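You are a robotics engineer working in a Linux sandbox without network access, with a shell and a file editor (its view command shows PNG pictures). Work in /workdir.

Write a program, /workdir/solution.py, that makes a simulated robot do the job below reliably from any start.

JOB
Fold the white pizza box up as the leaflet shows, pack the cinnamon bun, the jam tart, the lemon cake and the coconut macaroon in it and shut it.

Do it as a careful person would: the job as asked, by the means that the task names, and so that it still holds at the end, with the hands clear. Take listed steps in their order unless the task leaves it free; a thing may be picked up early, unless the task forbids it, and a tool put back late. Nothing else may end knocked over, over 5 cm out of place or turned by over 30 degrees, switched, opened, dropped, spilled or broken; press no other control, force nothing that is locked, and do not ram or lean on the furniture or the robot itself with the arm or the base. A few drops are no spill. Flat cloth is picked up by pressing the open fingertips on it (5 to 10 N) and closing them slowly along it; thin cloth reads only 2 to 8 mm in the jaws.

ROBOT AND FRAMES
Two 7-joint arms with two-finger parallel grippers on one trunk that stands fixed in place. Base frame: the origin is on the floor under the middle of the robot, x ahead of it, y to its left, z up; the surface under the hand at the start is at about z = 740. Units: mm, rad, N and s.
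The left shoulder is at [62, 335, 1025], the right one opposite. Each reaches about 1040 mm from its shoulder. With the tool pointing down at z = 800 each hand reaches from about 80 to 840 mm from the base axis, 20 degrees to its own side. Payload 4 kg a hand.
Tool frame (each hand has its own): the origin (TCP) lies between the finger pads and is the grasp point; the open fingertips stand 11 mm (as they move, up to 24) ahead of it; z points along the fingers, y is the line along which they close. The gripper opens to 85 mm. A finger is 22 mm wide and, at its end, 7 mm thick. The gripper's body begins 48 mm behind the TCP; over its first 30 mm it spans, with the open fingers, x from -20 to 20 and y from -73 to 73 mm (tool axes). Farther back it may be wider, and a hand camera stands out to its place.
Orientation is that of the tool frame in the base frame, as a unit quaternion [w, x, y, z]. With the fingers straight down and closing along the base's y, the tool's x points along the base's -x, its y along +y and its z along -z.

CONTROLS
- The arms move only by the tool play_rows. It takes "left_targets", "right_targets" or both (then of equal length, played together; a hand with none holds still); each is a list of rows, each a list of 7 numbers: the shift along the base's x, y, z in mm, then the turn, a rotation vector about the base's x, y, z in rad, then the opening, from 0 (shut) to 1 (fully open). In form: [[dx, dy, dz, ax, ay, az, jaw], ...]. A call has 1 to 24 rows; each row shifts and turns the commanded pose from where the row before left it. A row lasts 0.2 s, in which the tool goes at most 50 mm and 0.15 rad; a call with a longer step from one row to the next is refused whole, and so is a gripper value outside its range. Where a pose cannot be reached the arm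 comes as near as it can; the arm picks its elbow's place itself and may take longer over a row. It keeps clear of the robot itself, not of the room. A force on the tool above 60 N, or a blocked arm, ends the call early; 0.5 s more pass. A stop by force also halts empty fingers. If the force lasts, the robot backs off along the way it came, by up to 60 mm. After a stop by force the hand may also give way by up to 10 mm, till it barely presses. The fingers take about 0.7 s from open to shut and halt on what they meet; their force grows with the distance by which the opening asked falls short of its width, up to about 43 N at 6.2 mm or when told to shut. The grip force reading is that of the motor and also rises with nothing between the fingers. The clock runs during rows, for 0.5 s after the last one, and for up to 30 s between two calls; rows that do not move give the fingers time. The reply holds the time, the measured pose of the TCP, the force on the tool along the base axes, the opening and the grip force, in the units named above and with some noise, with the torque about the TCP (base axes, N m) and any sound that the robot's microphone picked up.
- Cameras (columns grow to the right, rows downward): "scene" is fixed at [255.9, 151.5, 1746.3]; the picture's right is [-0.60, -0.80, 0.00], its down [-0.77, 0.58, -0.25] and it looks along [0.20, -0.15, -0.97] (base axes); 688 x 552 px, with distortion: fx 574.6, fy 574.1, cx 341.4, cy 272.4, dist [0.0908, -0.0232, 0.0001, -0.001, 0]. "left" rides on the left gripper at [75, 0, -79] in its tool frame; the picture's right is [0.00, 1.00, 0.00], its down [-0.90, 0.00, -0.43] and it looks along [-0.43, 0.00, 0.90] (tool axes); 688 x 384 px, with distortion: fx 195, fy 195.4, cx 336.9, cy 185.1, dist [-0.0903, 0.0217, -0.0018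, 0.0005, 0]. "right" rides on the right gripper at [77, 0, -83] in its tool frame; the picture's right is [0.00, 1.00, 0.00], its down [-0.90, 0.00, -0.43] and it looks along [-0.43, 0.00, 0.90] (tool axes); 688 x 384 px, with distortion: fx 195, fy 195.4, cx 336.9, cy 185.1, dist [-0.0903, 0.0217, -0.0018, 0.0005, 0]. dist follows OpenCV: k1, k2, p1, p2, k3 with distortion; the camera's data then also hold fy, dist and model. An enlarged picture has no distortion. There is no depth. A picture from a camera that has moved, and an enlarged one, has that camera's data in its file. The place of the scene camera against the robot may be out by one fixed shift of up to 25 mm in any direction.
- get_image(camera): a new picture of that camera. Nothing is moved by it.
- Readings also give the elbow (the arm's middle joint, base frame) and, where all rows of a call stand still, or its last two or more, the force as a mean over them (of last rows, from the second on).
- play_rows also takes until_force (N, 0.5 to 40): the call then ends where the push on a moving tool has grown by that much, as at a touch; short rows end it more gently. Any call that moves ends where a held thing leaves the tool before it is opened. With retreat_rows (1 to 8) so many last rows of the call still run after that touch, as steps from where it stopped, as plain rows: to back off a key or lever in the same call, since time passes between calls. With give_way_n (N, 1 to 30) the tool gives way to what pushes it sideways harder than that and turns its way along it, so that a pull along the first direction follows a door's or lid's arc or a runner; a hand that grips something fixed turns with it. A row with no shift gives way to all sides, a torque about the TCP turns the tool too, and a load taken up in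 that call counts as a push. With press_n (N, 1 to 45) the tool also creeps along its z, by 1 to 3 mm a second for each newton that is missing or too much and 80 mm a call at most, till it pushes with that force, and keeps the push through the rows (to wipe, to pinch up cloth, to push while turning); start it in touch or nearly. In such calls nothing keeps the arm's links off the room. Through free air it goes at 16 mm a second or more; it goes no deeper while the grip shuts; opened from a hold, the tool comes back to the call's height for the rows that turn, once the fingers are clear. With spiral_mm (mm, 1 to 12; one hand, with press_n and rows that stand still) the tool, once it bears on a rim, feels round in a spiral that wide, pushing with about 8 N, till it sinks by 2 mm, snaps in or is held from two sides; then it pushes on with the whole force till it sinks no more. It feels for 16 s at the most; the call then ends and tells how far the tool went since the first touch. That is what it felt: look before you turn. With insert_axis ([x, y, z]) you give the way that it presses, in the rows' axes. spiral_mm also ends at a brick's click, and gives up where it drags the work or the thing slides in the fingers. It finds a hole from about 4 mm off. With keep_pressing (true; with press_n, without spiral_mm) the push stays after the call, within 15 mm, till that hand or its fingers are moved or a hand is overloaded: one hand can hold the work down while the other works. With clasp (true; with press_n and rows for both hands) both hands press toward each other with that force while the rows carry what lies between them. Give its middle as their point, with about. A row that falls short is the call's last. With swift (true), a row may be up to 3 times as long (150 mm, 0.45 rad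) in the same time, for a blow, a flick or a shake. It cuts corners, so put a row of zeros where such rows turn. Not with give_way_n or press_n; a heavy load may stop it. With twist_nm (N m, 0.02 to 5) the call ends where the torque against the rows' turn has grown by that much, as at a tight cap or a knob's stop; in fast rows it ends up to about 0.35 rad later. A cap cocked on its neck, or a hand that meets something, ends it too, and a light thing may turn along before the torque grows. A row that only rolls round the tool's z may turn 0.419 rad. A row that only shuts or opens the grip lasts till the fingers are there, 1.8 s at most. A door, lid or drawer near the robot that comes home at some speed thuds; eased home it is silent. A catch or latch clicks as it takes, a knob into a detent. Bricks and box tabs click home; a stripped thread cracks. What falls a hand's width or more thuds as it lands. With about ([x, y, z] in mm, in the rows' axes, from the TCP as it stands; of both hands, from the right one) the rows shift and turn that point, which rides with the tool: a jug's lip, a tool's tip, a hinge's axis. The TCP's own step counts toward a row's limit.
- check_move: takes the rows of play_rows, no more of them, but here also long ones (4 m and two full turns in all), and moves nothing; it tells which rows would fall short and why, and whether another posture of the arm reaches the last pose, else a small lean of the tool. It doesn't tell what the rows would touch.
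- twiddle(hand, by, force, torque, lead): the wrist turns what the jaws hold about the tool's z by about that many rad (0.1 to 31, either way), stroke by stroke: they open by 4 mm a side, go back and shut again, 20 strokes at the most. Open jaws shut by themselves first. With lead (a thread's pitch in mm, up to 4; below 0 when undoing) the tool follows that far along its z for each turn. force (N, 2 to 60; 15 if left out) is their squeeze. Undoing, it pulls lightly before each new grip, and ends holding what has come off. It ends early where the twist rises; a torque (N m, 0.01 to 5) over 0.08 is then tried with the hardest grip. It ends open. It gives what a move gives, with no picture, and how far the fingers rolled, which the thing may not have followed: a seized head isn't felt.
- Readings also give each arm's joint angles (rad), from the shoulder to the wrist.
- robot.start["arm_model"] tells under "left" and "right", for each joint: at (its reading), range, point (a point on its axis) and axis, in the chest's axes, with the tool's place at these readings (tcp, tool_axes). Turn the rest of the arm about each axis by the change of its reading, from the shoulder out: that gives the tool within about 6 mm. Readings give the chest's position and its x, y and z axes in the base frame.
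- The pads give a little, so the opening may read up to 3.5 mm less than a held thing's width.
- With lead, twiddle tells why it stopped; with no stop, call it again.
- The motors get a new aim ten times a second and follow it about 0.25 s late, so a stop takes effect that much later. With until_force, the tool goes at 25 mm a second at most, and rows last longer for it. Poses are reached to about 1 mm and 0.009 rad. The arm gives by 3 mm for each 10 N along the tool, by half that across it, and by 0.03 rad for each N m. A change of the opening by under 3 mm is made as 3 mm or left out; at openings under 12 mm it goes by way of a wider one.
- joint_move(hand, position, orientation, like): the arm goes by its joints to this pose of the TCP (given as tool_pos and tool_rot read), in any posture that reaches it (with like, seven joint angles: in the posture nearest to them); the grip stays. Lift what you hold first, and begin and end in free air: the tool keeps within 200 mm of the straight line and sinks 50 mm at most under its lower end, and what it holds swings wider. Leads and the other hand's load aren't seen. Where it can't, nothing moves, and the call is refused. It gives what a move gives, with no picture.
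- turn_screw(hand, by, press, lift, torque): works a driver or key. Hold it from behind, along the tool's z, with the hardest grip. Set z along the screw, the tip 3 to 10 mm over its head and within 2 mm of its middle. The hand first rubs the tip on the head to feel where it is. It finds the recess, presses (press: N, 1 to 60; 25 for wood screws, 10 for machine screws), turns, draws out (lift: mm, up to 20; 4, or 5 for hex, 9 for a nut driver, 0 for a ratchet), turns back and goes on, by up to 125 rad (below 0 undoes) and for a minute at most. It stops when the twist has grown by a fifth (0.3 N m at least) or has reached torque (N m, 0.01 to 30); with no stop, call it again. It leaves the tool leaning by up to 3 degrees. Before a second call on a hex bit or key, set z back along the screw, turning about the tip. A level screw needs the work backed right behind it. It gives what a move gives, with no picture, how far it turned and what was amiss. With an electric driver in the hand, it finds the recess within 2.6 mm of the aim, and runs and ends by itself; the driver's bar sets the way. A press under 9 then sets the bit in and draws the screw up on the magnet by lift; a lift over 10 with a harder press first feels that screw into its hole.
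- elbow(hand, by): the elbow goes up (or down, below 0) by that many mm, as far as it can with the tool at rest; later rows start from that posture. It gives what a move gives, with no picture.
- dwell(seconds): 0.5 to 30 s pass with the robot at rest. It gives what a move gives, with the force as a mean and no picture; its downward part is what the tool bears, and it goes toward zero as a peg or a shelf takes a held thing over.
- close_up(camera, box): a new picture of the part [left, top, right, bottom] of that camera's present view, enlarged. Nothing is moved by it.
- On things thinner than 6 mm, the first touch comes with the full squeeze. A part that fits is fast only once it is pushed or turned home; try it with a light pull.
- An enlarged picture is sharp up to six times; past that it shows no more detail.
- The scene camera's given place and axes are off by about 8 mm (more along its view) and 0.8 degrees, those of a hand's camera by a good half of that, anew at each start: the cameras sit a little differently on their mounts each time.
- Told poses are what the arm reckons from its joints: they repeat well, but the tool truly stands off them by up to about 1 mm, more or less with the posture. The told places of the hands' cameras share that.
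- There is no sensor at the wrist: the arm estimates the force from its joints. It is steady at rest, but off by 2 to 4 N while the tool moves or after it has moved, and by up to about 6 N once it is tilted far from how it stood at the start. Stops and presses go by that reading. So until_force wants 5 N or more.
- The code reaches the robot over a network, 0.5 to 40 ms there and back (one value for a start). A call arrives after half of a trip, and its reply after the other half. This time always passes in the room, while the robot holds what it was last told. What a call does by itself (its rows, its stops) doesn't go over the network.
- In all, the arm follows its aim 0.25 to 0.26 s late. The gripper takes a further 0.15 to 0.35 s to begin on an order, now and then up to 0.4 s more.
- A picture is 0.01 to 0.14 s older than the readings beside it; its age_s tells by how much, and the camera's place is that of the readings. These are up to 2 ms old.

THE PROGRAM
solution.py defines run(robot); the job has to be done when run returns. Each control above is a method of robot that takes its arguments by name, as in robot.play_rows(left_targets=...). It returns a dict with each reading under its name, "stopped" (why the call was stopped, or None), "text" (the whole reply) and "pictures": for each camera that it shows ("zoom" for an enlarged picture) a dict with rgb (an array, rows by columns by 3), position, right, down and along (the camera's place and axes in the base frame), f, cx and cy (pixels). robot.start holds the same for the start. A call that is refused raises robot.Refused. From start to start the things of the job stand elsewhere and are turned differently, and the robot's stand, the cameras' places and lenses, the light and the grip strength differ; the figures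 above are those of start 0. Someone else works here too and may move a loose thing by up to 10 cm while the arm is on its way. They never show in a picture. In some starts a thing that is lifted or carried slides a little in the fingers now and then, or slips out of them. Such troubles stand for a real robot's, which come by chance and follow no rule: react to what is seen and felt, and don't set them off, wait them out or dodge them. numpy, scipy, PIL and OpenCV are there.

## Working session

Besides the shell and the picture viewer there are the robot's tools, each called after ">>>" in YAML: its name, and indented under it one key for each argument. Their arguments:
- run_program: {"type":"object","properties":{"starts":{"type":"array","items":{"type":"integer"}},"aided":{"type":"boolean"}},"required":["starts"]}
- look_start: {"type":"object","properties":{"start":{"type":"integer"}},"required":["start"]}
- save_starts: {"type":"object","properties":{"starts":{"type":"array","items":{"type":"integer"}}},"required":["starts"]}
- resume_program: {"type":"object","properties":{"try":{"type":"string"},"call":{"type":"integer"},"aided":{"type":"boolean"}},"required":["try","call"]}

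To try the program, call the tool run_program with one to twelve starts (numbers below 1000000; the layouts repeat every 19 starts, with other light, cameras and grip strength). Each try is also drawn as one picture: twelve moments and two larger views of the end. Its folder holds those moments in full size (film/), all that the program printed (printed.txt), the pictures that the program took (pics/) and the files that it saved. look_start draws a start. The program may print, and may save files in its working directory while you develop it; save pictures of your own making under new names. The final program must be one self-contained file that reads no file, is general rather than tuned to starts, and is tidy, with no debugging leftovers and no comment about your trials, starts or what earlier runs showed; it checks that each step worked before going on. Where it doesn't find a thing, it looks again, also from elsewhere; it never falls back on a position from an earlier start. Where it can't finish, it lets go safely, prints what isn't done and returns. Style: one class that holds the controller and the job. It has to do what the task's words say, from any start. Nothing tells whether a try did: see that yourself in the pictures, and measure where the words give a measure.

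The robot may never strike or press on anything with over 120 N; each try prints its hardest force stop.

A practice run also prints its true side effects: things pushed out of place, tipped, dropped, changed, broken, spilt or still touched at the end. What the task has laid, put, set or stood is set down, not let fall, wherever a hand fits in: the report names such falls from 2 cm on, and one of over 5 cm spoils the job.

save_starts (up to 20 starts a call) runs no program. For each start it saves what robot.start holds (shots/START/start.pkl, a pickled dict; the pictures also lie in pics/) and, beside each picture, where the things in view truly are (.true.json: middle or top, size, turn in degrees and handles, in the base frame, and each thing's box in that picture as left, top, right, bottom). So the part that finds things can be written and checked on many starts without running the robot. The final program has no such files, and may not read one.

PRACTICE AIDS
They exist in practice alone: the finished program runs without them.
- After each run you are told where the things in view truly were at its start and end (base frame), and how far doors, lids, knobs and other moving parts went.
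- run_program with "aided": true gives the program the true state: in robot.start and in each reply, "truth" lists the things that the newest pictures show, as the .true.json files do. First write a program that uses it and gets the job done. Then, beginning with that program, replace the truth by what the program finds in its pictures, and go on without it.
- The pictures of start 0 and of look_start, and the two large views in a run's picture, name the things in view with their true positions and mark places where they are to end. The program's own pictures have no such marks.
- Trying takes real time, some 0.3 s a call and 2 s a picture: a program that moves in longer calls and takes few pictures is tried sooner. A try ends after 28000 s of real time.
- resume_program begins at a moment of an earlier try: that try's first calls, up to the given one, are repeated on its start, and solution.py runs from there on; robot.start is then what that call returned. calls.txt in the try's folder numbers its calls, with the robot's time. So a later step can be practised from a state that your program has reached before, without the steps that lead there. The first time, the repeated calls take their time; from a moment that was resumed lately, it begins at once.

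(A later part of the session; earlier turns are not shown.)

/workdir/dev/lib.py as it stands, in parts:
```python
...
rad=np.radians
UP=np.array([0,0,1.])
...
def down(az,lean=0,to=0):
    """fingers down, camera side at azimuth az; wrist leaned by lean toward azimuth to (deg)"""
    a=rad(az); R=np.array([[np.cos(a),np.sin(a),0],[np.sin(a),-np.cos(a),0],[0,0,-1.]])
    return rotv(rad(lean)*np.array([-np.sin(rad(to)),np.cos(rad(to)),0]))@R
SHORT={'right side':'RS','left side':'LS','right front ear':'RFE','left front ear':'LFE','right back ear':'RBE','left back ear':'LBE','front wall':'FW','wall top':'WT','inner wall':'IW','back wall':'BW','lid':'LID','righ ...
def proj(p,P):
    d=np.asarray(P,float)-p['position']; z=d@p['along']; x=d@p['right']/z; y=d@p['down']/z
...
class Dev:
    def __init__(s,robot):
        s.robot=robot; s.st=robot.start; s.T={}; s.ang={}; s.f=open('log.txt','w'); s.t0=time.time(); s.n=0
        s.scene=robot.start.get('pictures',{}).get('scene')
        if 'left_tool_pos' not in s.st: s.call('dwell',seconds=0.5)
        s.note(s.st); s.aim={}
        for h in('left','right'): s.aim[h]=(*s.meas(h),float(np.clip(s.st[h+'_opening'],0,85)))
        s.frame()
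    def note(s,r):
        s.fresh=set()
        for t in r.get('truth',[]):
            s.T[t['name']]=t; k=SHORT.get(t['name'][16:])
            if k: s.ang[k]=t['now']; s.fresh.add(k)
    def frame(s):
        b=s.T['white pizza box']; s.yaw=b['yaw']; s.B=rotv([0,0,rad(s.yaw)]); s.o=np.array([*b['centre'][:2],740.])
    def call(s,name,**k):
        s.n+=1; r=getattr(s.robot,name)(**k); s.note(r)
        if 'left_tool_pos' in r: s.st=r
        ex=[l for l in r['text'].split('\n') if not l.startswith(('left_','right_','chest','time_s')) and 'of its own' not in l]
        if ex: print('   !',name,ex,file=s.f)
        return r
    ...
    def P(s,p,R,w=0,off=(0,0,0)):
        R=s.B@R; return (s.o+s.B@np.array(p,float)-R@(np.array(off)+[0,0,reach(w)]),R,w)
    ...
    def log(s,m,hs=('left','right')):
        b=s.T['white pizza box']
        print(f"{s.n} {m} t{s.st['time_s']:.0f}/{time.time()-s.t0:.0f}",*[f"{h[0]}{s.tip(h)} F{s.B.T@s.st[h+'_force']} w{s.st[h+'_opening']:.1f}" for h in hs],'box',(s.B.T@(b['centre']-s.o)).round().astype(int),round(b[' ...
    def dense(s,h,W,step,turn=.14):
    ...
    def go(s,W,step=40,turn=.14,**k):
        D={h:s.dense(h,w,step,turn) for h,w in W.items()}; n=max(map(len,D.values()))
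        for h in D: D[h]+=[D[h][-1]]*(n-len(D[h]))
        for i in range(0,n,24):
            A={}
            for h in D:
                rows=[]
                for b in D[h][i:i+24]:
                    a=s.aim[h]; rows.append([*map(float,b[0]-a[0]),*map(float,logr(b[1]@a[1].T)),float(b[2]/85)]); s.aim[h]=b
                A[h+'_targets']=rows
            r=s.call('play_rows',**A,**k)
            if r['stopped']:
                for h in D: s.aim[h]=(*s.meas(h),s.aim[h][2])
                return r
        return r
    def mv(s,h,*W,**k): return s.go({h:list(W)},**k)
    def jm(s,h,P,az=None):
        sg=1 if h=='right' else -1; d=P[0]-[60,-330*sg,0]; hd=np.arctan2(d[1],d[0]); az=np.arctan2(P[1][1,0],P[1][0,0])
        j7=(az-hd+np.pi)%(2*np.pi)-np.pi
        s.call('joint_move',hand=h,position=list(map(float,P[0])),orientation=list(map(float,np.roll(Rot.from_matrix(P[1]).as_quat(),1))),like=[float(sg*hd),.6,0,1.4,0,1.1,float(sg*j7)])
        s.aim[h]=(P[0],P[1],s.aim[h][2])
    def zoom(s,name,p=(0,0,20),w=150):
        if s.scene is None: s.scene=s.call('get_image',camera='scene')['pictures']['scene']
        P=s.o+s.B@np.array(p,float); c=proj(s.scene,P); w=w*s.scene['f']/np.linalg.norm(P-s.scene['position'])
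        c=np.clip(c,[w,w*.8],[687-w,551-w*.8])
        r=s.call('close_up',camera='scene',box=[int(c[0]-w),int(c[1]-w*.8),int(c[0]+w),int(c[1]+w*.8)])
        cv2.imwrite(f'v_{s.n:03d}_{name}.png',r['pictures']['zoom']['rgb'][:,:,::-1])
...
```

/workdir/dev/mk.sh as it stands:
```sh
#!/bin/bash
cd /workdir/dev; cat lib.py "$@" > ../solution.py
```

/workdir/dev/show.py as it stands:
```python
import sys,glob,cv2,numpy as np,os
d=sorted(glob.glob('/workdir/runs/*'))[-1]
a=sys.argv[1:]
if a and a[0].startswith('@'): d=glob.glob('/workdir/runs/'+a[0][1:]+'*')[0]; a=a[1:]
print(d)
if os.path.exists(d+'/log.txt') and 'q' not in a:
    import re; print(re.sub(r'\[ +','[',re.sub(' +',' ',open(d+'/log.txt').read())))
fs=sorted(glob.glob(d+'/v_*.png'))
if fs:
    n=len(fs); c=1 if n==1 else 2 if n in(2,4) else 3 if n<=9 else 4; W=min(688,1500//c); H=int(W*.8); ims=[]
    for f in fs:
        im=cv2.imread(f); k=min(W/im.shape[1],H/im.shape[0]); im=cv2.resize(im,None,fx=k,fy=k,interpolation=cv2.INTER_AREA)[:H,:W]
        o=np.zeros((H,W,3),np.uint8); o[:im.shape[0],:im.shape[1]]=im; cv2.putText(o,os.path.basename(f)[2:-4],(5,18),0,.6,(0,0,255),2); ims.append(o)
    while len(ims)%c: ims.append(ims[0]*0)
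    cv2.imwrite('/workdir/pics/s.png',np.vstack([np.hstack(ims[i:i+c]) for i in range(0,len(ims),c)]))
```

```bash
python3 /workdir/dev/show.py
```

```text
/workdir/runs/006_start10
1 jm t12/9 l[-148.9 -381.7 271.3] F[0.1 -2.5 -0.1] w85.3 r[150.2 50.5 163.7] F[-1.2 1.7 1. ] w85.3 box [0 0 1] 0 0 
[-0.295, 0.101, -0.408, 2.253, 0.051, 0.799, -1.491]
2 jm t22/16 l[-31.9 -52.9 163. ] F[-1.2 -1.1 -1.2] w85.3 r[150.1 50.4 163.7] F[-0.4 1.7 1. ] w85.3 box [0 0 1] 0 0 
[0.735, 0.812, -0.056, 1.093, -0.209, 1.127, -0.913]
 ! play_rows ["left joints allow a turn about the tool's z of: [4.712, -2.618]", "right joints allow a turn about the tool's z of: [2.967, -5.934]"]
3 above t24/18 l[-30.1 -49.6 12. ] F[-0. -1. -0.2] w0.0 r[142.7 39.9 9.9] F[-0.9 2.7 0.2] w0.0 box [0 0 1] 0 0 
 ! play_rows ["left joints allow a turn about the tool's z of: [4.712, -2.618]"]
4 H z4 t26/20 l[-29.9 -49.9 5.2] F[-0.1 -0.9 1.7] w0.0 box [0 0 1] 0 0 
 ! play_rows ["left joints allow a turn about the tool's z of: [4.712, -2.618]"]
5 H z2 t26/21 l[-29.9 -49.9 4.7] F[0.4 -1.8 4.7] w0.0 box [0 0 1] 0 0 
 ! play_rows ["left joints allow a turn about the tool's z of: [4.712, -2.618]"]
6 H z0 t27/22 l[-29.8 -49.9 4.4] F[1. -3.1 8. ] w0.0 box [0 0 1] 0 0 
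 ! play_rows ["left joints allow a turn about the tool's z of: [4.712, -2.618]"]
7 H z-2 t28/23 l[-29.8 -49.8 4.3] F[1.2 -3.6 9.5] w0.0 box [0 0 1] 0 0 
 ! play_rows ["right joints allow a turn about the tool's z of: [2.967, -5.934]"]
8 F z2 t29/26 l[-30. -49.5 4.3] F[0.6 -5.5 10.8] w0.0 r[141.9 39.6 1.5] F[-2.3 0.2 1.1] w0.0 box [0 0 1] 0 0 
 ! play_rows ["right joints allow a turn about the tool's z of: [2.967, -5.934]"]
9 F z1 t29/27 l[-30. -49.5 4.3] F[0.6 -5.2 10.8] w0.0 r[141.6 39.7 0.8] F[-1.3 0.4 1.4] w0.0 box [0 0 1] 0 0 
 ! play_rows ["right joints allow a turn about the tool's z of: [2.967, -5.934]"]
10 F z0 t30/28 l[-30. -49.5 4.3] F[0.6 -5.2 10.8] w0.0 r[142. 39.1 -0.2] F[-1.7 0.6 1.3] w0.0 box [0 0 1] 0 0 
 ! play_rows ["right joints allow a turn about the tool's z of: [2.967, -5.934]"]
11 F z-1 t31/29 l[-30. -49.4 4.3] F[0.6 -5.2 10.7] w0.0 r[141.6 39.4 -0.4] F[-0.9 -0.1 3.4] w0.0 box [0 0 1] 0 0 
 ! play_rows ["right joints allow a turn about the tool's z of: [2.967, -5.934]"]
12 F z0 t32/30 l[-30. -49.4 4.3] F[0.6 -5.2 10.6] w0.0 r[141.8 39.3 -0.4] F[-0.9 0.9 1.1] w0.0 box [0 0 1] 0 0 
 ! play_rows ["right joints allow a turn about the tool's z of: [2.967, -5.934]"]
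13 F x134 t33/31 l[-30. -49.4 4.3] F[0.5 -5. 10.6] w0.0 r[133.8 39.1 0.3] F[-1. 0.1 1.7] w0.0 box [-1 0 1] 0 0 
 ! play_rows ["right joints allow a turn about the tool's z of: [2.967, -5.934]"]
14 F x133 t33/33 l[-30. -49.4 4.3] F[0.4 -4.9 10.5] w0.0 r[133.4 40. 0.2] F[-0.7 0.1 1.4] w0.0 box [-1 0 1] 0 0 
 ! play_rows ["right joints allow a turn about the tool's z of: [2.967, -5.934]"]
15 F x132 t34/34 l[-30.1 -49.3 4.3] F[0.5 -4.9 10.5] w0.0 r[132.2 39.9 0.6] F[-1.2 0.3 1.4] w0.0 box [-1 0 1] 0 0 
 ! play_rows ["right joints allow a turn about the tool's z of: [2.967, -5.934]"]
16 F x131 t35/35 l[-30.1 -49.3 4.3] F[0.5 -4.8 10.5] w0.0 r[131. 40.2 0.6] F[-0.7 0.1 0.5] w0.0 box [-1 0 1] 0 0 
 ! play_rows ["right joints allow a turn about the tool's z of: [2.967, -5.934]"]
17 F x130.5 t36/37 l[-30.1 -49.3 4.3] F[0.4 -4.9 10.5] w0.0 r[131. 40.2 0.5] F[-0.7 -0. 0.4] w0.0 box [-1 0 1] 0 0 
 ! play_rows ["right joints allow a turn about the tool's z of: [2.967, -5.934]"]
18 F a3 t36/38 l[-30.5 -49.2 4.4] F[0.4 -5. 10.5] w0.0 r[129.5 40.1 2.9] F[0.1 1. 0.8] w0.0 box [-1 0 1] 0 0 
 ! play_rows ["right joints allow a turn about the tool's z of: [2.967, -5.934]"]
19 F a6 t37/39 l[-30.5 -49.2 4.4] F[0.5 -4.8 10.5] w0.0 r[129.9 39.8 5.3] F[-2.1 1. 0.4] w0.0 box [-1 0 1] 0 0 
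 ! play_rows ["right joints allow a turn about the tool's z of: [2.967, -5.934]"]
20 F a10 t38/41 l[-30.5 -49.2 4.4] F[0.4 -4.9 10.5] w0.0 r[129.9 40.1 8.1] F[-2.2 1.3 0.9] w0.0 box [-1 0 1] 0 0 
 ! play_rows ["right joints allow a turn about the tool's z of: [2.967, -5.934]"]
21 F a20 t39/43 l[-30.5 -49.2 4.4] F[0.3 -4.8 10.5] w0.0 r[127.2 40. 17. ] F[-1.4 1.2 1.3] w0.0 box [-1 0 1] 0 0 
 ! play_rows ["right joints allow a turn about the tool's z of: [2.967, -5.934]"]
22 F a30 t40/45 l[-30.6 -49.1 4.4] F[0.3 -4.9 10.4] w0.0 r[123.9 40.7 24.2] F[-1.5 0.7 1.5] w0.0 box [-1 0 1] 0 0 
 ! play_rows ["right joints allow a turn about the tool's z of: [2.793, -5.934]"]
23 F a40 t41/47 l[-30.6 -49.1 4.4] F[0.3 -4.7 10.3] w0.0 r[119.7 39.4 30.9] F[-1.7 0.9 2. ] w0.0 box [-1 0 1] 0 0 
 ! play_rows ["right joints allow a turn about the tool's z of: [2.793, -5.934]"]
24 F a50 t42/49 l[-30.5 -49. 4.4] F[0.2 -4.7 10.4] w0.0 r[113.6 39.9 37.7] F[-0.2 1. 0.7] w0.0 box [-1 0 1] 0 0 
 ! play_rows ["right joints allow a turn about the tool's z of: [2.793, -5.934]"]
25 F a60 t43/50 l[-30.5 -49. 4.4] F[0.3 -4.7 10.4] w0.0 r[106.5 39.5 41.5] F[0. 1.9 0.1] w0.0 box [-1 0 1] 0 0 
 ! play_rows ["right joints allow a turn about the tool's z of: [2.967, -6.283]"]
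27 rel t44/53 l[-30.5 -49. 4.4] F[0. -4.8 10.6] w0.0 r[150.4 39.3 60.4] F[-1.3 1.7 -0.3] w0.0 box [-1 0 1] 0 0 
28 5s t50/61 l[-30.6 -48.9 4.4] F[0.1 -4.5 10.3] w0.0 r[150.1 39.3 60.2] F[-1.6 1.7 -0.1] w0.0 box [-1 0 1] 0 0 
```

```bash
cd /workdir/dev; python3 - <<'E'
t=open('lib.py').read()
t=t.replace("and 'of its own' not in l]","and 'of its own' not in l and 'joints allow' not in l]")
t=t.replace("        s.frame()\n","""        s.frame(); s.hist={}; s.pre={}
        if s.st['time_s']>0.01:
            import glob
            for f in sorted(glob.glob('/workdir/runs/*/hist.pkl'))[::-1]:
                h=pickle.load(open(f,'rb')); k=s.key()
                if k in h: s.__dict__.update(h[k]); s.note(s.st); print('resumed',f,file=s.f); break
    def key(s): return (s.st['time_s'],*np.round(s.st['left_tool_pos']),*np.round(s.st['right_tool_pos']))
    def keep(s):
        s.hist[s.key()]=dict(aim=dict(s.aim),n=s.n,o=s.o.copy(),B=s.B.copy(),yaw=s.yaw,scene=s.scene and {k:v for k,v in s.scene.items() if k!='rgb'}); pickle.dump(s.hist,open('hist.pkl','wb'))
""",1)
t=t.replace("                return r\n        return r\n","                s.keep(); return r\n            s.keep()\n        return r\n")
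t=t.replace("        s.aim[h]=(P[0],P[1],s.aim[h][2])\n","        s.aim[h]=(P[0],P[1],s.aim[h][2]); s.keep()\n")
t=t.replace("""t{s.st['time_s']:.0f}/{time.time()-s.t0:.0f}",""",'",').replace(""" w{s.st[h+'_opening']:.1f}" for""",""""+(f" w{s.st[h+'_opening']:.1f}" if s.st[h+'_opening']>.2 else '') for""")
open('lib.py','w').write(t)
E
cat > e1.py <<'E'
def run(robot):
    s=Dev(robot); H,F='left','right'
    RH=down(180,15,-120); RF=down(90)
    s.jm(F,s.P((150,50,150),RF))
    s.jm(H,s.P((-30,-50,150),RH))
    s.go({H:[s.P((-30,0,12),RH)],F:[s.P((142,0,10),RF)]}); s.log('above')
    for z in (0,-3,-5):
        s.mv(H,s.P((-30,0,z),RH),step=3); s.log(f'H z{z}',[H])
    s.mv(F,s.P((142,0,0),RF),step=3)
    for x in (133,131,130,129,128,127):
        s.mv(F,s.P((x,0,-0.3),RF),step=3); s.log(f'F x{x}')
    s.zoom('c',(125,0,10),50)
    r=127-6.5-76.5
    for a in (5,10,20,40,60):
        s.mv(F,s.P((76.5+6.5+r*np.cos(rad(a)),0,.3+r*np.sin(rad(a))),RF),step=3); s.log(f'F a{a}')
        if a in (10,60): s.zoom('up',(110,0,20),70)
    s.mv(F,s.P((150,0,60),RF)); s.log('rel')
    s.call('dwell',seconds=5); s.log('5s')
E
./mk.sh e1.py
```

```text
(no output)
```

>>> run_program:
  starts: [10]
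  aided: true

```text
start 10: the program ran to its end; ended at 46 s after 23 calls; force stops 0; side effects: cake box is still touched; picture: runs/007_start10/film.png
truly, at the start (base frame, mm): white pizza box middle [452.0, -223.0, 741.0], turned -167.0 degrees; cinnamon bun middle [360.0, 138.0, 759.0], turned -54.0 degrees; white pizza box inside top [452.0, -224.0, 743.0], turned -167.0 degrees; jam tart middle [410.0, 70.0, 759.0], turned 26.0 degrees; lemon cake middle [428.0, 187.0, 760.0], turned 106.0 degrees; coconut macaroon middle [477.0, 120.0, 761.0], turned -174.0 degrees; white pizza box left side middle [551.0, -200.0, 741.0], turned to -0.0 degrees (shut 90.0, open 0.0); white pizza box left front ear middle [526.0, -95.0, 741.0], turned to -0.0 degrees (shut 90.0, open 0.0); white pizza box front wall middle [428.0, -119.0, 741.0], turned to -0.0 degrees (shut 90.0, open 0.0); white pizza box wall top middle [422.0, -92.0, 741.0], turned to -0.0 degrees (shut 90.0, open 0.0); white pizza box inner wall middle [416.0, -65.0, 741.0], turned to 0.0 degrees (shut 90.0, open 0.0); white pizza box left back ear middle [574.0, -303.0, 741.0], turned to 0.0 degrees (shut 90.0, open 0.0); white pizza box back wall middle [476.0, -326.0, 741.0], turned to -0.0 degrees (shut 90.0, open 0.0); pizza box leaflet middle [764.0, -247.0, 873.0], turned -89.0 degrees; small cake board middle [419.0, 129.0, 744.0], turned 126.0 degrees; white pizza box right side middle [353.0, -245.0, 741.0], turned to -0.0 degrees (shut 90.0, open 0.0)
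truly, at the end (base frame, mm): white pizza box middle [454.0, -223.0, 741.0], turned -167.0 degrees; cinnamon bun middle [360.0, 138.0, 759.0], turned -54.0 degrees; white pizza box inside top [455.0, -225.0, 743.0], turned -167.0 degrees; jam tart middle [410.0, 70.0, 759.0], turned 26.0 degrees; lemon cake middle [428.0, 187.0, 760.0], turned 106.0 degrees; coconut macaroon middle [477.0, 120.0, 761.0], turned -174.0 degrees; white pizza box left side middle [553.0, -201.0, 742.0], turned to 0.0 degrees (shut 90.0, open 0.0); white pizza box right side middle [356.0, -246.0, 742.0], turned to 0.6 degrees (shut 90.0, open 0.0); white pizza box front wall middle [431.0, -120.0, 742.0], turned to 0.0 degrees (shut 90.0, open 0.0); white pizza box back wall middle [478.0, -327.0, 741.0], turned to 0.0 degrees (shut 90.0, open 0.0); white pizza box left front ear middle [529.0, -96.0, 742.0], turned to 0.0 degrees (shut 90.0, open 0.0); white pizza box left back ear middle [576.0, -304.0, 742.0], turned to 0.0 degrees (shut 90.0, open 0.0); white pizza box wall top middle [425.0, -93.0, 742.0], turned to -0.0 degrees (shut 90.0, open 0.0); white pizza box right back ear middle [379.0, -349.0, 742.0], turned to 0.0 degrees (shut 90.0, open 0.0); white pizza box right front ear middle [332.0, -141.0, 742.0], turned to 0.0 degrees (shut 90.0, open 0.0); white pizza box inner wall middle [419.0, -66.0, 742.0], turned to -0.0 degrees (shut 90.0, open 0.0)
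truly, parts that move: white pizza box left side turns from 90 (shut) to 0 (open) degrees: -0 at the start, -0 to -0 on the way, 0 at the end; white pizza box left front ear turns from 90 (shut) to 0 (open) degrees: -0 at the start, -0 to -0 on the way, 0 at the end; white pizza box front wall turns from 90 (shut) to 0 (open) degrees: -0 at the start, -0 to -0 on the way, 0 at the end; white pizza box wall top turns from 90 (shut) to 0 (open) degrees: -0 at the start, -0 to -0 on the way, -0 at the end; white pizza box inner wall turns from 90 (shut) to 0 (open) degrees: 0 at the start, 0 to 0 on the way, -0 at the end; white pizza box left back ear turns from 90 (shut) to 0 (open) degrees: 0 at the start, 0 to 0 on the way, 0 at the end; white pizza box back wall turns from 90 (shut) to 0 (open) degrees: -0 at the start, -0 to -0 on the way, 0 at the end; white pizza box right side turns from 90 (shut) to 0 (open) degrees: -0 at the start, -0 to 3.8 on the way, 0.6 at the end
```

```bash
python3 /workdir/dev/show.py
```

```text
/workdir/runs/007_start10
3 above l[-30.3 0. 11.3] F[-0.1 -1.1 -0.1] r[142.8 -0. 9.9] F[-1.1 2.7 0.5] box [0 0 1] 0 0 
4 H z0 l[-30.6 0.7 4.6] F[1. -3. 6.9] box [0 0 1] 0 0 
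5 H z-3 l[-30.6 0.7 4.5] F[1.8 -4.4 9.6] box [0 0 1] 0 0 
6 H z-5 l[-30.6 0.8 4.4] F[2.3 -5.7 12.4] box [0 0 1] 0 0 
8 F x133 l[-30.7 0.9 4.4] F[2.1 -5.5 12.2] r[133.7 0. 0.1] F[0.5 3.2 -0.6] box [0 0 1] 0 0 
9 F x131 l[-30.7 0.9 4.4] F[2. -5.5 12.2] r[131.4 0.2 -0.3] F[0.1 3.5 -1.4] box [0 0 1] 0 0 
10 F x130 l[-30.7 0.9 4.4] F[2. -5.3 12.2] r[130.7 -0.1 -0.3] F[1.3 3.5 -1.4] box [0 0 1] 0 0 
11 F x129 l[-30.9 1.2 4.4] F[1.6 -4.8 12. ] r[130.4 -0.1 -0.2] F[2.7 3.6 -1.6] box [-1 0 1] 0 0 
12 F x128 l[-31.5 1.4 4.4] F[1. -4.2 10.8] r[129.6 -0.1 -0.1] F[3.5 4.1 -1.6] box [-1 0 1] 0 0 
13 F x127 l[-32. 1.8 4.6] F[0.5 -3. 10.7] r[128.8 0.2 -0.3] F[4.5 3. -0.4] box [-2 0 1] 0 0 
15 F a5 l[-32. 1.8 4.6] F[0.5 -2.8 10.7] r[128.7 0.2 3.4] F[2.4 2.5 -2.2] box [-2 0 1] 0 0 RS4
16 F a10 l[-32. 1.8 4.6] F[0.6 -2.7 10.7] r[126.4 -0.1 7.5] F[-1. -0.6 -1.6] box [-2 0 1] 0 0 RS1
18 F a20 l[-32. 1.8 4.6] F[0.6 -2.8 10.8] r[124.6 0.3 15.8] F[-1. 1.1 -0.5] box [-2 0 1] 0 0 RS1
19 F a40 l[-32. 1.8 4.6] F[0.5 -2.8 10.5] r[117.8 0.4 28.5] F[-1.6 1.9 0.5] box [-2 0 1] 0 0 RS1
20 F a60 l[-32. 1.9 4.6] F[0.4 -2.7 10.5] r[105.2 0.5 38.2] F[-0.6 0.8 1.3] box [-2 0 1] 0 0 RS1
22 rel l[-32. 1.9 4.6] F[0.1 -2.6 10.1] r[151. 0.5 59.9] F[-1.2 2.7 2.4] box [-2 0 1] 0 0 RS1
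23 5s l[-32. 1.9 4.6] F[0.4 -2.7 10.6] r[150.6 0.7 59.8] F[-1.7 2. 2.8] box [-2 0 1] 0 0 RS1
```

View /workdir/pics/s.png

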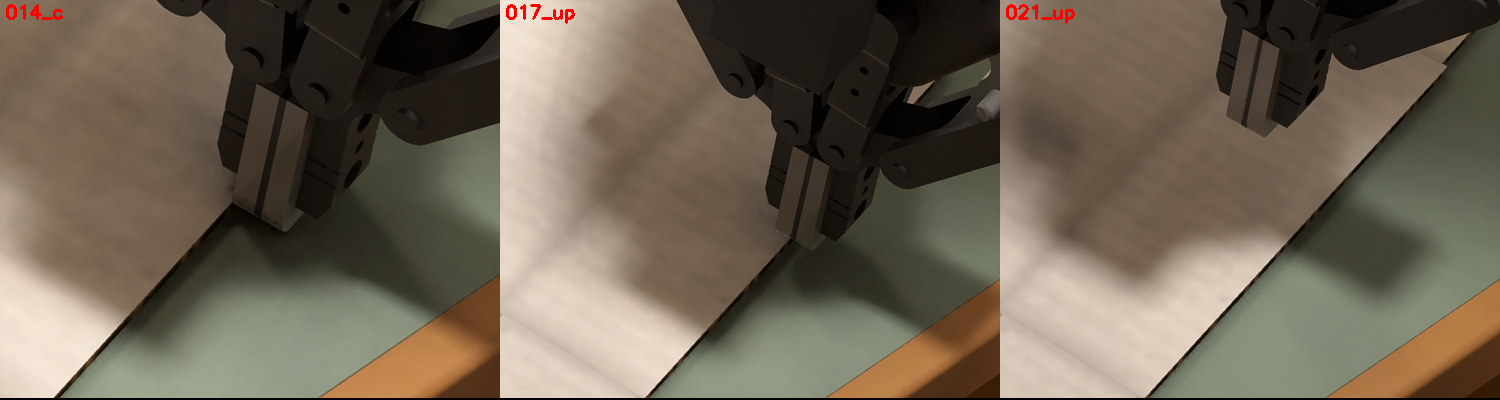

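```bash
cd /workdir/dev; cat > e1.py <<'E'
def run(robot):
    s=Dev(robot); H,F='left','right'
    RH=down(180,8,-120); RF=down(90)
    s.jm(F,s.P((150,50,150),RF))
    s.jm(H,s.P((-30,-50,150),RH))
    s.go({H:[s.P((-30,0,12),RH)],F:[s.P((142,0,10),RF)]}); s.log('above')
    for z in (-5,-12):
        s.mv(H,s.P((-30,0,z),RH),step=4); s.log(f'H z{z}',[H])
    s.mv(F,s.P((142,0,-0.5),RF),step=3)
    for x in (130,127,124):
        s.mv(F,s.P((x,0,-0.5),RF),step=3); s.log(f'F x{x}')
    r=124-5.5-76.5
    arc=lambda a:s.P((76.5+5.5+r*np.cos(rad(a)),0,r*np.sin(rad(a))),RF)
    for a in (5,10,20,40,60):
        s.mv(F,arc(a),step=5); s.log(f'F a{a}')
        if a in (20,60): s.zoom('up',(110,0,20),70)
    s.mv(F,s.P((150,0,60),RF)); s.log('rel')
    s.call('dwell',seconds=5); s.log('5s')
E
./mk.sh e1.py
```

```text
(no output)
```

>>> run_program:
  starts: [10]
  aided: true

```text
start 10: the program ran to its end; ended at 42 s after 18 calls; force stops 0; side effects: cake box is still touched; picture: runs/008_start10/film.png
truly, at the start (base frame, mm): white pizza box middle [452.0, -223.0, 741.0], turned -167.0 degrees; cinnamon bun middle [360.0, 138.0, 759.0], turned -54.0 degrees; white pizza box inside top [452.0, -224.0, 743.0], turned -167.0 degrees; jam tart middle [410.0, 70.0, 759.0], turned 26.0 degrees; lemon cake middle [428.0, 187.0, 760.0], turned 106.0 degrees; coconut macaroon middle [477.0, 120.0, 761.0], turned -174.0 degrees; white pizza box left side middle [551.0, -200.0, 741.0], turned to -0.0 degrees (shut 90.0, open 0.0); white pizza box left front ear middle [526.0, -95.0, 741.0], turned to -0.0 degrees (shut 90.0, open 0.0); white pizza box front wall middle [428.0, -119.0, 741.0], turned to -0.0 degrees (shut 90.0, open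 0.0); white pizza box wall top middle [422.0, -92.0, 741.0], turned to -0.0 degrees (shut 90.0, open 0.0); white pizza box inner wall middle [416.0, -65.0, 741.0], turned to 0.0 degrees (shut 90.0, open 0.0); white pizza box left back ear middle [574.0, -303.0, 741.0], turned to 0.0 degrees (shut 90.0, open 0.0); white pizza box back wall middle [476.0, -326.0, 741.0], turned to -0.0 degrees (shut 90.0, open 0.0); pizza box leaflet middle [764.0, -247.0, 873.0], turned -89.0 degrees; small cake board middle [419.0, 129.0, 744.0], turned 126.0 degrees; white pizza box right side middle [353.0, -245.0, 741.0], turned to -0.0 degrees (shut 90.0, open 0.0)
truly, at the end (base frame, mm): white pizza box middle [455.0, -225.0, 741.0], turned -167.0 degrees; cinnamon bun middle [360.0, 138.0, 759.0], turned -54.0 degrees; white pizza box inside top [456.0, -226.0, 743.0], turned -167.0 degrees; jam tart middle [410.0, 70.0, 759.0], turned 26.0 degrees; lemon cake middle [428.0, 187.0, 760.0], turned 106.0 degrees; coconut macaroon middle [477.0, 120.0, 761.0], turned -174.0 degrees; white pizza box left side middle [554.0, -202.0, 742.0], turned to 0.0 degrees (shut 90.0, open 0.0); white pizza box right side middle [357.0, -247.0, 741.0], turned to -0.0 degrees (shut 90.0, open 0.0); white pizza box front wall middle [432.0, -121.0, 742.0], turned to 0.0 degrees (shut 90.0, open 0.0); white pizza box back wall middle [479.0, -328.0, 742.0], turned to 0.0 degrees (shut 90.0, open 0.0); white pizza box left front ear middle [530.0, -98.0, 742.0], turned to 0.0 degrees (shut 90.0, open 0.0); white pizza box left back ear middle [577.0, -305.0, 742.0], turned to 0.0 degrees (shut 90.0, open 0.0); white pizza box wall top middle [426.0, -94.0, 742.0], turned to -0.0 degrees (shut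 90.0, open 0.0); white pizza box right front ear middle [333.0, -142.0, 742.0], turned to 0.0 degrees (shut 90.0, open 0.0); white pizza box right back ear middle [380.0, -350.0, 742.0], turned to 0.0 degrees (shut 90.0, open 0.0); white pizza box inner wall middle [419.0, -67.0, 742.0], turned to -0.0 degrees (shut 90.0, open 0.0)
truly, parts that move: white pizza box left side turns from 90 (shut) to 0 (open) degrees: -0 at the start, -0 to -0 on the way, 0 at the end; white pizza box left front ear turns from 90 (shut) to 0 (open) degrees: -0 at the start, -0 to -0 on the way, 0 at the end; white pizza box front wall turns from 90 (shut) to 0 (open) degrees: -0 at the start, -0 to -0 on the way, 0 at the end; white pizza box wall top turns from 90 (shut) to 0 (open) degrees: -0 at the start, -0 to -0 on the way, -0 at the end; white pizza box inner wall turns from 90 (shut) to 0 (open) degrees: 0 at the start, 0 to 0 on the way, -0 at the end; white pizza box left back ear turns from 90 (shut) to 0 (open) degrees: 0 at the start, 0 to 0 on the way, 0 at the end; white pizza box back wall turns from 90 (shut) to 0 (open) degrees: -0 at the start, -0 to -0 on the way, 0 at the end; white pizza box right side turns from 90 (shut) to 0 (open) degrees: -0 at the start, -0 to 7.3 on the way, -0 at the end
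```

```bash
python3 /workdir/dev/show.py
```

```text
/workdir/runs/008_start10
3 above l[-30.2 0.1 12.1] F[1.2 -1.2 -1. ] r[143. 0.3 9.8] F[-1.5 3.3 -0.2] box [0 0 1] 0 0 
4 H z-5 l[-30.9 0.9 3.5] F[2.6 -4.9 11.3] box [0 0 1] 0 0 
5 H z-12 l[-31.1 1.5 3.3] F[3.7 -8.9 19.8] box [-1 0 1] 0 0 
7 F x130 l[-31.2 1.9 3.5] F[3.5 -8.3 19.6] r[130.5 -0.2 0.2] F[-0.3 2.1 0.3] box [-1 1 1] 0 0 
8 F x127 l[-31.6 2.3 3.5] F[2.2 -7.2 19.2] r[130.2 0.1 -0.2] F[2.5 2.4 0.6] box [-1 1 1] 0 0 
9 F x124 l[-32.3 2.6 3.4] F[1.1 -5.8 19.4] r[129. 0. -0.2] F[4.9 1.4 1.5] box [-2 1 1] 0 0 
10 F a5 l[-32.7 2.9 3.4] F[0.6 -5.1 18.7] r[128.5 0.8 3. ] F[3.2 1.8 -1.8] box [-2 3 1] 0 0 RS4
11 F a10 l[-33. 3. 3.4] F[0.5 -4.9 18.8] r[127.8 0.5 6.2] F[4.1 3.7 -1.6] box [-2 3 1] 0 0 RS7
12 F a20 l[-33.1 3.1 3.4] F[0.3 -4.6 18.6] r[122.4 0.5 14.2] F[-2.4 0.7 0.7] box [-2 3 1] 0 0 
14 F a40 l[-33.1 3.1 3.4] F[0.4 -4.7 18.9] r[114.6 0.2 27.4] F[-1.9 -0.4 -0.3] box [-2 3 1] 0 0 
15 F a60 l[-33.2 3.2 3.4] F[0.2 -4.6 18.5] r[103.4 0.1 36.5] F[-2.3 0. -0.7] box [-2 3 1] 0 0 
17 rel l[-33.2 3.2 3.4] F[0.3 -4.6 19. ] r[150.8 0.2 60. ] F[-1.6 3.3 0.7] box [-2 3 1] 0 0 
18 5s l[-33.2 3.3 3.4] F[0.1 -4.4 18.7] r[150.5 -0. 59.7] F[-1.7 3.4 0.3] box [-2 3 1] 0 0 
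```

View /workdir/pics/s.png

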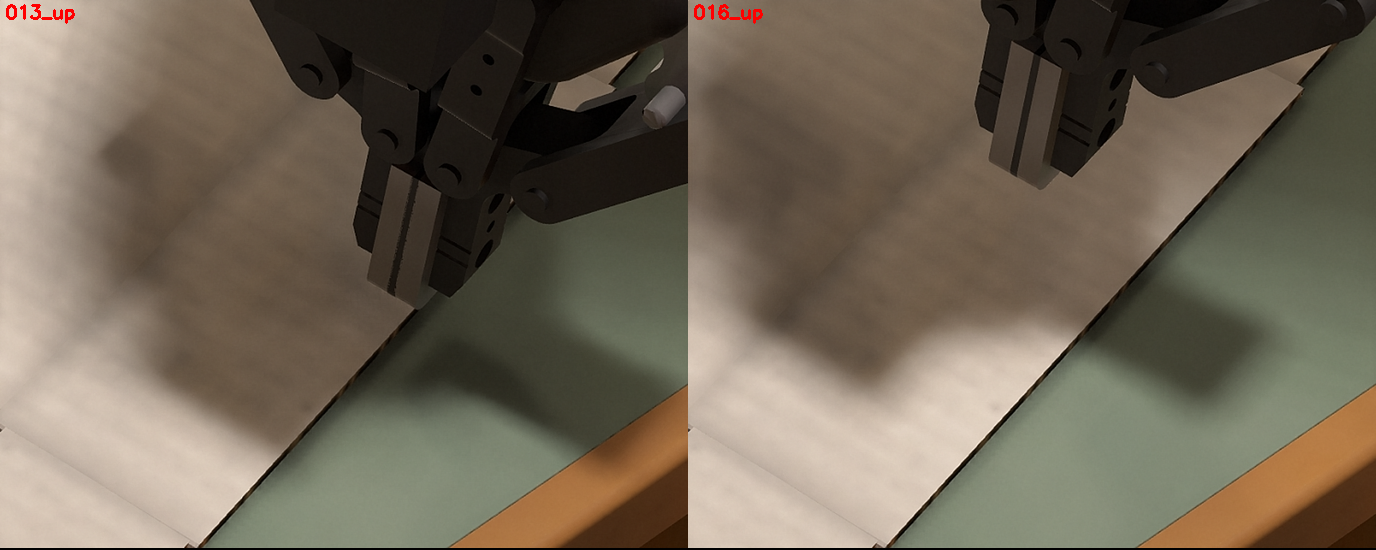

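```bash
cd /workdir/dev; cat > e1.py <<'E'
def run(robot):
    s=Dev(robot); H,F='left','right'
    RH=down(180,8,-120)
    s.mv(H,s.P((-45,-30,5),RH))
    r=s.call('play_rows',left_targets=[[0]*7]*8,press_n=30,keep_pressing=True); s.log('press')
    def attempt(name,R,w,off,z,pre):
        e=125.8+(s.B.T@(s.T['white pizza box']['centre']-s.o))[0]
        P=lambda x,zz:s.P((x,10,zz+z),R,w,off)
        s.mv(F,P(e+15,40),P(e+6,8)); s.mv(F,P(e+6,-.5),step=4)
        s.mv(F,P(e-pre,-.5),step=4); s.log(name+' push')
        r=49.3-pre
        arc=lambda a:P(e-49.3+r*np.cos(rad(a)),r*np.sin(rad(a)))
        for a in (10,20,35):
            s.mv(F,arc(a),step=5); s.log(f'F a{a}',[F])
        s.zoom(name,(110,0,20),70)
        s.mv(F,P(e+15,30)); s.log('rel',[F])
        if s.ang['RS']>2:
            s.mv(F,P(e+15,70),s.P((e-15,10,70),down(90)),s.P((e-12,10,1),down(90)),s.P((e-12,10,60),down(90)),step=15); s.log('flat',[F])
    attempt('xside',down(0),0,(-11,0,0),0,8)
    R=down(90,6,0); print(R,file=s.f)
    attempt('inner6',R,60,(0,30,0),.7,8)
    attempt('inner15',down(90,15,0),40,(0,20,0),1.7,8)
E
./mk.sh e1.py
```

```text
(no output)
```

>>> resume_program:
  try: "008_start10"
  call: 3
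  aided: true

```text
start 10: the program ran to its end; ended at 53 s after 26 calls; force stops 0; side effects: cake box is still touched; picture: runs/009_start10/film.png
truly, at the start (base frame, mm): white pizza box middle [452.0, -223.0, 741.0], turned -167.0 degrees; cinnamon bun middle [360.0, 138.0, 759.0], turned -54.0 degrees; white pizza box inside top [452.0, -224.0, 743.0], turned -167.0 degrees; jam tart middle [410.0, 70.0, 759.0], turned 26.0 degrees; lemon cake middle [428.0, 187.0, 760.0], turned 106.0 degrees; coconut macaroon middle [477.0, 120.0, 761.0], turned -174.0 degrees; white pizza box left side middle [551.0, -200.0, 741.0], turned to -0.0 degrees (shut 90.0, open 0.0); white pizza box left front ear middle [526.0, -95.0, 741.0], turned to -0.0 degrees (shut 90.0, open 0.0); white pizza box front wall middle [428.0, -119.0, 741.0], turned to -0.0 degrees (shut 90.0, open 0.0); white pizza box wall top middle [422.0, -92.0, 741.0], turned to -0.0 degrees (shut 90.0, open 0.0); white pizza box inner wall middle [416.0, -65.0, 741.0], turned to 0.0 degrees (shut 90.0, open 0.0); white pizza box left back ear middle [574.0, -303.0, 741.0], turned to 0.0 degrees (shut 90.0, open 0.0); white pizza box back wall middle [476.0, -326.0, 741.0], turned to -0.0 degrees (shut 90.0, open 0.0); pizza box leaflet middle [764.0, -247.0, 873.0], turned -89.0 degrees; small cake board middle [419.0, 129.0, 744.0], turned 126.0 degrees; white pizza box right side middle [353.0, -245.0, 741.0], turned to -0.0 degrees (shut 90.0, open 0.0)
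truly, at the end (base frame, mm): white pizza box middle [458.0, -226.0, 741.0], turned -167.0 degrees; cinnamon bun middle [360.0, 138.0, 759.0], turned -54.0 degrees; white pizza box inside top [458.0, -228.0, 743.0], turned -167.0 degrees; jam tart middle [410.0, 70.0, 759.0], turned 26.0 degrees; lemon cake middle [428.0, 187.0, 760.0], turned 106.0 degrees; coconut macaroon middle [477.0, 120.0, 761.0], turned -174.0 degrees; white pizza box left side middle [556.0, -203.0, 742.0], turned to 0.0 degrees (shut 90.0, open 0.0); white pizza box right side middle [359.0, -249.0, 742.0], turned to 0.1 degrees (shut 90.0, open 0.0); white pizza box front wall middle [434.0, -123.0, 742.0], turned to 0.0 degrees (shut 90.0, open 0.0); white pizza box left front ear middle [532.0, -99.0, 742.0], turned to 0.0 degrees (shut 90.0, open 0.0); white pizza box wall top middle [427.0, -95.0, 742.0], turned to 0.0 degrees (shut 90.0, open 0.0); white pizza box right back ear middle [383.0, -352.0, 742.0], turned to 0.0 degrees (shut 90.0, open 0.0); white pizza box inner wall middle [421.0, -69.0, 742.0], turned to 0.0 degrees (shut 90.0, open 0.0); white pizza box right front ear middle [335.0, -144.0, 742.0], turned to 0.0 degrees (shut 90.0, open 0.0); white pizza box back wall middle [481.0, -330.0, 741.0], turned to 0.0 degrees (shut 90.0, open 0.0); white pizza box left back ear middle [580.0, -306.0, 742.0], turned to 0.0 degrees (shut 90.0, open 0.0)
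truly, parts that move: white pizza box left side turns from 90 (shut) to 0 (open) degrees: -0 at the start, -0 to -0 on the way, 0 at the end; white pizza box left front ear turns from 90 (shut) to 0 (open) degrees: -0 at the start, -0 to -0 on the way, 0 at the end; white pizza box front wall turns from 90 (shut) to 0 (open) degrees: -0 at the start, -0 to -0 on the way, 0 at the end; white pizza box wall top turns from 90 (shut) to 0 (open) degrees: -0 at the start, -0 to -0 on the way, 0 at the end; white pizza box inner wall turns from 90 (shut) to 0 (open) degrees: 0 at the start, 0 to 0 on the way, 0 at the end; white pizza box left back ear turns from 90 (shut) to 0 (open) degrees: 0 at the start, 0 to 0 on the way, 0 at the end; white pizza box back wall turns from 90 (shut) to 0 (open) degrees: -0 at the start, -0 to -0 on the way, 0 at the end; white pizza box right side turns from 90 (shut) to 0 (open) degrees: -0 at the start, -0 to 8.5 on the way, 0.1 at the end
```

```bash
python3 /workdir/dev/show.py
```

```text
/workdir/runs/009_start10
resumed /workdir/runs/008_start10/hist.pkl
5 press l[-46.4 -26. 3.2] F[2.7 -12.6 28.6] r[143. 0. 10.4] F[-1.2 3.3 -0.6] box [-3 2 1] 0 0 
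8 xside push l[-47.4 -24.6 3.3] F[0.6 -9.6 26.9] r[132.5 9.3 -0.2] F[6.7 1.8 3.4] box [-3 3 1] 0 0 
9 F a10 r[125.4 9.3 7.7] F[-1. 1.3 0. ] box [-4 3 1] 0 0 RS1
10 F a20 r[123.4 9. 14.6] F[-1.7 0.1 -0.5] box [-4 3 1] 0 0 RS1
11 F a35 r[118.6 8.9 23.9] F[-2.4 -0.6 -0.8] box [-4 3 1] 0 0 RS1
13 rel r[149.5 8.6 30.6] F[-1. 2.9 -0.1] box [-4 3 1] 0 0 RS1
[[0. 1. -0.1]
 [1. -0. 0. ]
 [-0. -0.1 -1. ]]
16 inner6 push l[-48.1 -23.9 3.1] F[-0.6 -8.5 27.6] r[89.9 9.1 3. ] F[7.5 1.8 1.1] w61.2 box [-4 4 1] 0 0 RS1
17 F a10 r[89.3 9.4 9.9] F[6.7 1.9 -0.9] w61.2 box [-4 4 1] 0 0 RS8
18 F a20 r[81. 7.9 18.2] F[-0.2 2.1 0.7] w60.5 box [-4 4 1] 0 0 
19 F a35 r[75.8 8.7 28.3] F[0.2 2.2 -0.1] w60.5 box [-4 4 1] 0 0 
21 rel r[106.5 8.4 33.9] F[-0.8 2.7 0.2] w60.5 box [-4 4 1] 0 0 
 ! play_rows ['right hand out of reach, approached as far as the arm can: row 2 (row 2: joint 4 at its end (1 is at the shoulder); short by 9.0 mm and 0.07 rad)']
24 inner15 push l[-48.5 -23.4 3.2] F[-0.9 -8.2 28.4] r[99.3 8.6 31.6] F[-1. 2. 0.6] w40.3 box [-5 4 1] 0 0 
25 F a10 r[98.6 7.9 38.9] F[-0.7 1.1 0.7] w40.3 box [-5 4 1] 0 0 
26 F a20 r[96. 7.9 45.8] F[-0.8 0.3 -0.2] w40.3 box [-5 4 1] 0 0 
27 F a35 r[91.4 8. 56.3] F[-1.7 1.4 2.4] w40.3 box [-5 4 1] 0 0 
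29 rel r[122. 7.9 62. ] F[-2.1 1.1 0.2] w40.3 box [-5 4 1] 0 0 
```

View /workdir/pics/s.png

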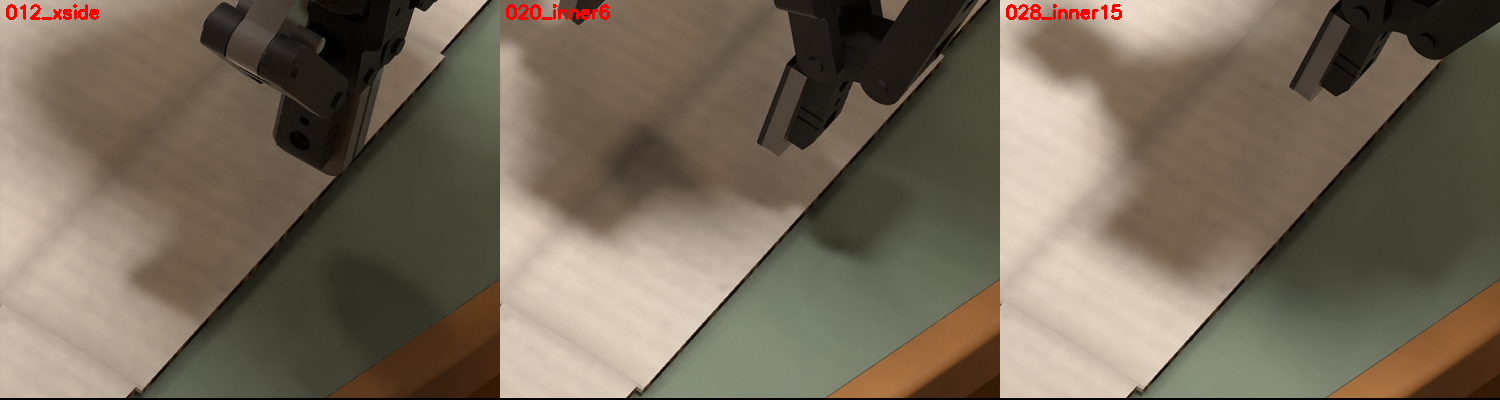

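```bash
cd /workdir/dev; sed -i "s/            if r\['stopped'\]:/            if r['stopped'] or 'out of reach' in r['text']:/" lib.py; cat > e1.py <<'E'
def run(robot):
    s=Dev(robot); H,F='left','right'
    RH=down(180,8,-120)
    s.mv(H,s.P((-45,-30,5),RH))
    r=s.call('play_rows',left_targets=[[0]*7]*8,press_n=40,keep_pressing=True); s.log('press')
    def attempt(name,edge,az,L,lean,w,z,pre,angs):
        s.frame()
        n=np.array([np.cos(rad(az)),np.sin(rad(az)),0]); R=down(az+90,lean,az)
        P=lambda x,zz:s.P(np.array([*edge,0])+n*x+UP*(zz+z),R,w,(0,w/2,0))
        s.mv(F,P(15,40),P(6,8)); s.mv(F,P(6,-1.5),step=4)
        s.mv(F,P(-pre,-1.5),step=4); s.log(name+' push')
        r=L-pre
        arc=lambda a:P(-L+r*np.cos(rad(a)),r*np.sin(rad(a)))
        for a in angs:
            s.mv(F,arc(a),step=5); s.log(f'F a{a} {s.ang["RS"]} {s.ang["RBE"]}',[F])
        s.zoom(name,(*edge,20),70)
        s.mv(F,P(15,50)); s.log('rel',[F])
    attempt('side',(125.8,10),0,49.3,8,50,.9,14,(4,8,11,14,17,20,25,30,40,50))
    attempt('ear',(97,134.3),90,56,8,50,.9,8,(5,10,15,20,30,45,60))
E
./mk.sh e1.py
```

```text
(no output)
```

>>> resume_program:
  try: "008_start10"
  call: 3
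  aided: true

```text
start 10: the program ran to its end; ended at 54 s after 29 calls; force stops 0; side effects: cake box is still touched; picture: runs/010_start10/film.png
truly, at the start (base frame, mm): white pizza box middle [452.0, -223.0, 741.0], turned -167.0 degrees; cinnamon bun middle [360.0, 138.0, 759.0], turned -54.0 degrees; white pizza box inside top [452.0, -224.0, 743.0], turned -167.0 degrees; jam tart middle [410.0, 70.0, 759.0], turned 26.0 degrees; lemon cake middle [428.0, 187.0, 760.0], turned 106.0 degrees; coconut macaroon middle [477.0, 120.0, 761.0], turned -174.0 degrees; white pizza box left side middle [551.0, -200.0, 741.0], turned to -0.0 degrees (shut 90.0, open 0.0); white pizza box left front ear middle [526.0, -95.0, 741.0], turned to -0.0 degrees (shut 90.0, open 0.0); white pizza box front wall middle [428.0, -119.0, 741.0], turned to -0.0 degrees (shut 90.0, open 0.0); white pizza box wall top middle [422.0, -92.0, 741.0], turned to -0.0 degrees (shut 90.0, open 0.0); white pizza box inner wall middle [416.0, -65.0, 741.0], turned to 0.0 degrees (shut 90.0, open 0.0); white pizza box left back ear middle [574.0, -303.0, 741.0], turned to 0.0 degrees (shut 90.0, open 0.0); white pizza box back wall middle [476.0, -326.0, 741.0], turned to -0.0 degrees (shut 90.0, open 0.0); pizza box leaflet middle [764.0, -247.0, 873.0], turned -89.0 degrees; small cake board middle [419.0, 129.0, 744.0], turned 126.0 degrees; white pizza box right side middle [353.0, -245.0, 741.0], turned to -0.0 degrees (shut 90.0, open 0.0)
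truly, at the end (base frame, mm): white pizza box middle [458.0, -228.0, 741.0], turned -168.0 degrees; cinnamon bun middle [360.0, 138.0, 759.0], turned -54.0 degrees; white pizza box inside top [459.0, -229.0, 743.0], turned -168.0 degrees; jam tart middle [410.0, 70.0, 759.0], turned 26.0 degrees; lemon cake middle [428.0, 187.0, 760.0], turned 106.0 degrees; coconut macaroon middle [477.0, 120.0, 761.0], turned -174.0 degrees; white pizza box right back ear middle [383.0, -348.0, 758.0], turned to 27.4 degrees (shut 90.0, open 0.0); white pizza box left side middle [558.0, -207.0, 742.0], turned to 0.0 degrees (shut 90.0, open 0.0); white pizza box front wall middle [437.0, -123.0, 742.0], turned to 0.0 degrees (shut 90.0, open 0.0); white pizza box left front ear middle [536.0, -102.0, 742.0], turned to 0.0 degrees (shut 90.0, open 0.0); white pizza box right lid wing middle [412.0, -452.0, 742.0], turned to -0.0 degrees (shut 90.0, open 0.0); white pizza box wall top middle [431.0, -96.0, 742.0], turned to -0.0 degrees (shut 90.0, open 0.0); white pizza box back wall middle [480.0, -332.0, 742.0], turned to 0.0 degrees (shut 90.0, open 0.0); white pizza box inner wall middle [426.0, -69.0, 742.0], turned to -0.0 degrees (shut 90.0, open 0.0); white pizza box lid middle [500.0, -431.0, 742.0], turned to 0.0 degrees (shut 90.0, open 0.0); white pizza box right side middle [360.0, -248.0, 746.0], turned to 9.6 degrees (shut 90.0, open 0.0)
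truly, parts that move: white pizza box left side turns from 90 (shut) to 0 (open) degrees: -0 at the start, -0 to -0 on the way, 0 at the end; white pizza box left front ear turns from 90 (shut) to 0 (open) degrees: -0 at the start, -0 to -0 on the way, 0 at the end; white pizza box front wall turns from 90 (shut) to 0 (open) degrees: -0 at the start, -0 to -0 on the way, 0 at the end; white pizza box wall top turns from 90 (shut) to 0 (open) degrees: -0 at the start, -0 to -0 on the way, -0 at the end; white pizza box inner wall turns from 90 (shut) to 0 (open) degrees: 0 at the start, 0 to 0 on the way, -0 at the end; white pizza box left back ear turns from 90 (shut) to 0 (open) degrees: 0 at the start, 0 to 0 on the way, 0 at the end; white pizza box back wall turns from 90 (shut) to 0 (open) degrees: -0 at the start, -0 to -0 on the way, 0 at the end; white pizza box right side turns from 90 (shut) to 0 (open) degrees: -0 at the start, -0 to 34 on the way, 9.6 at the end
```

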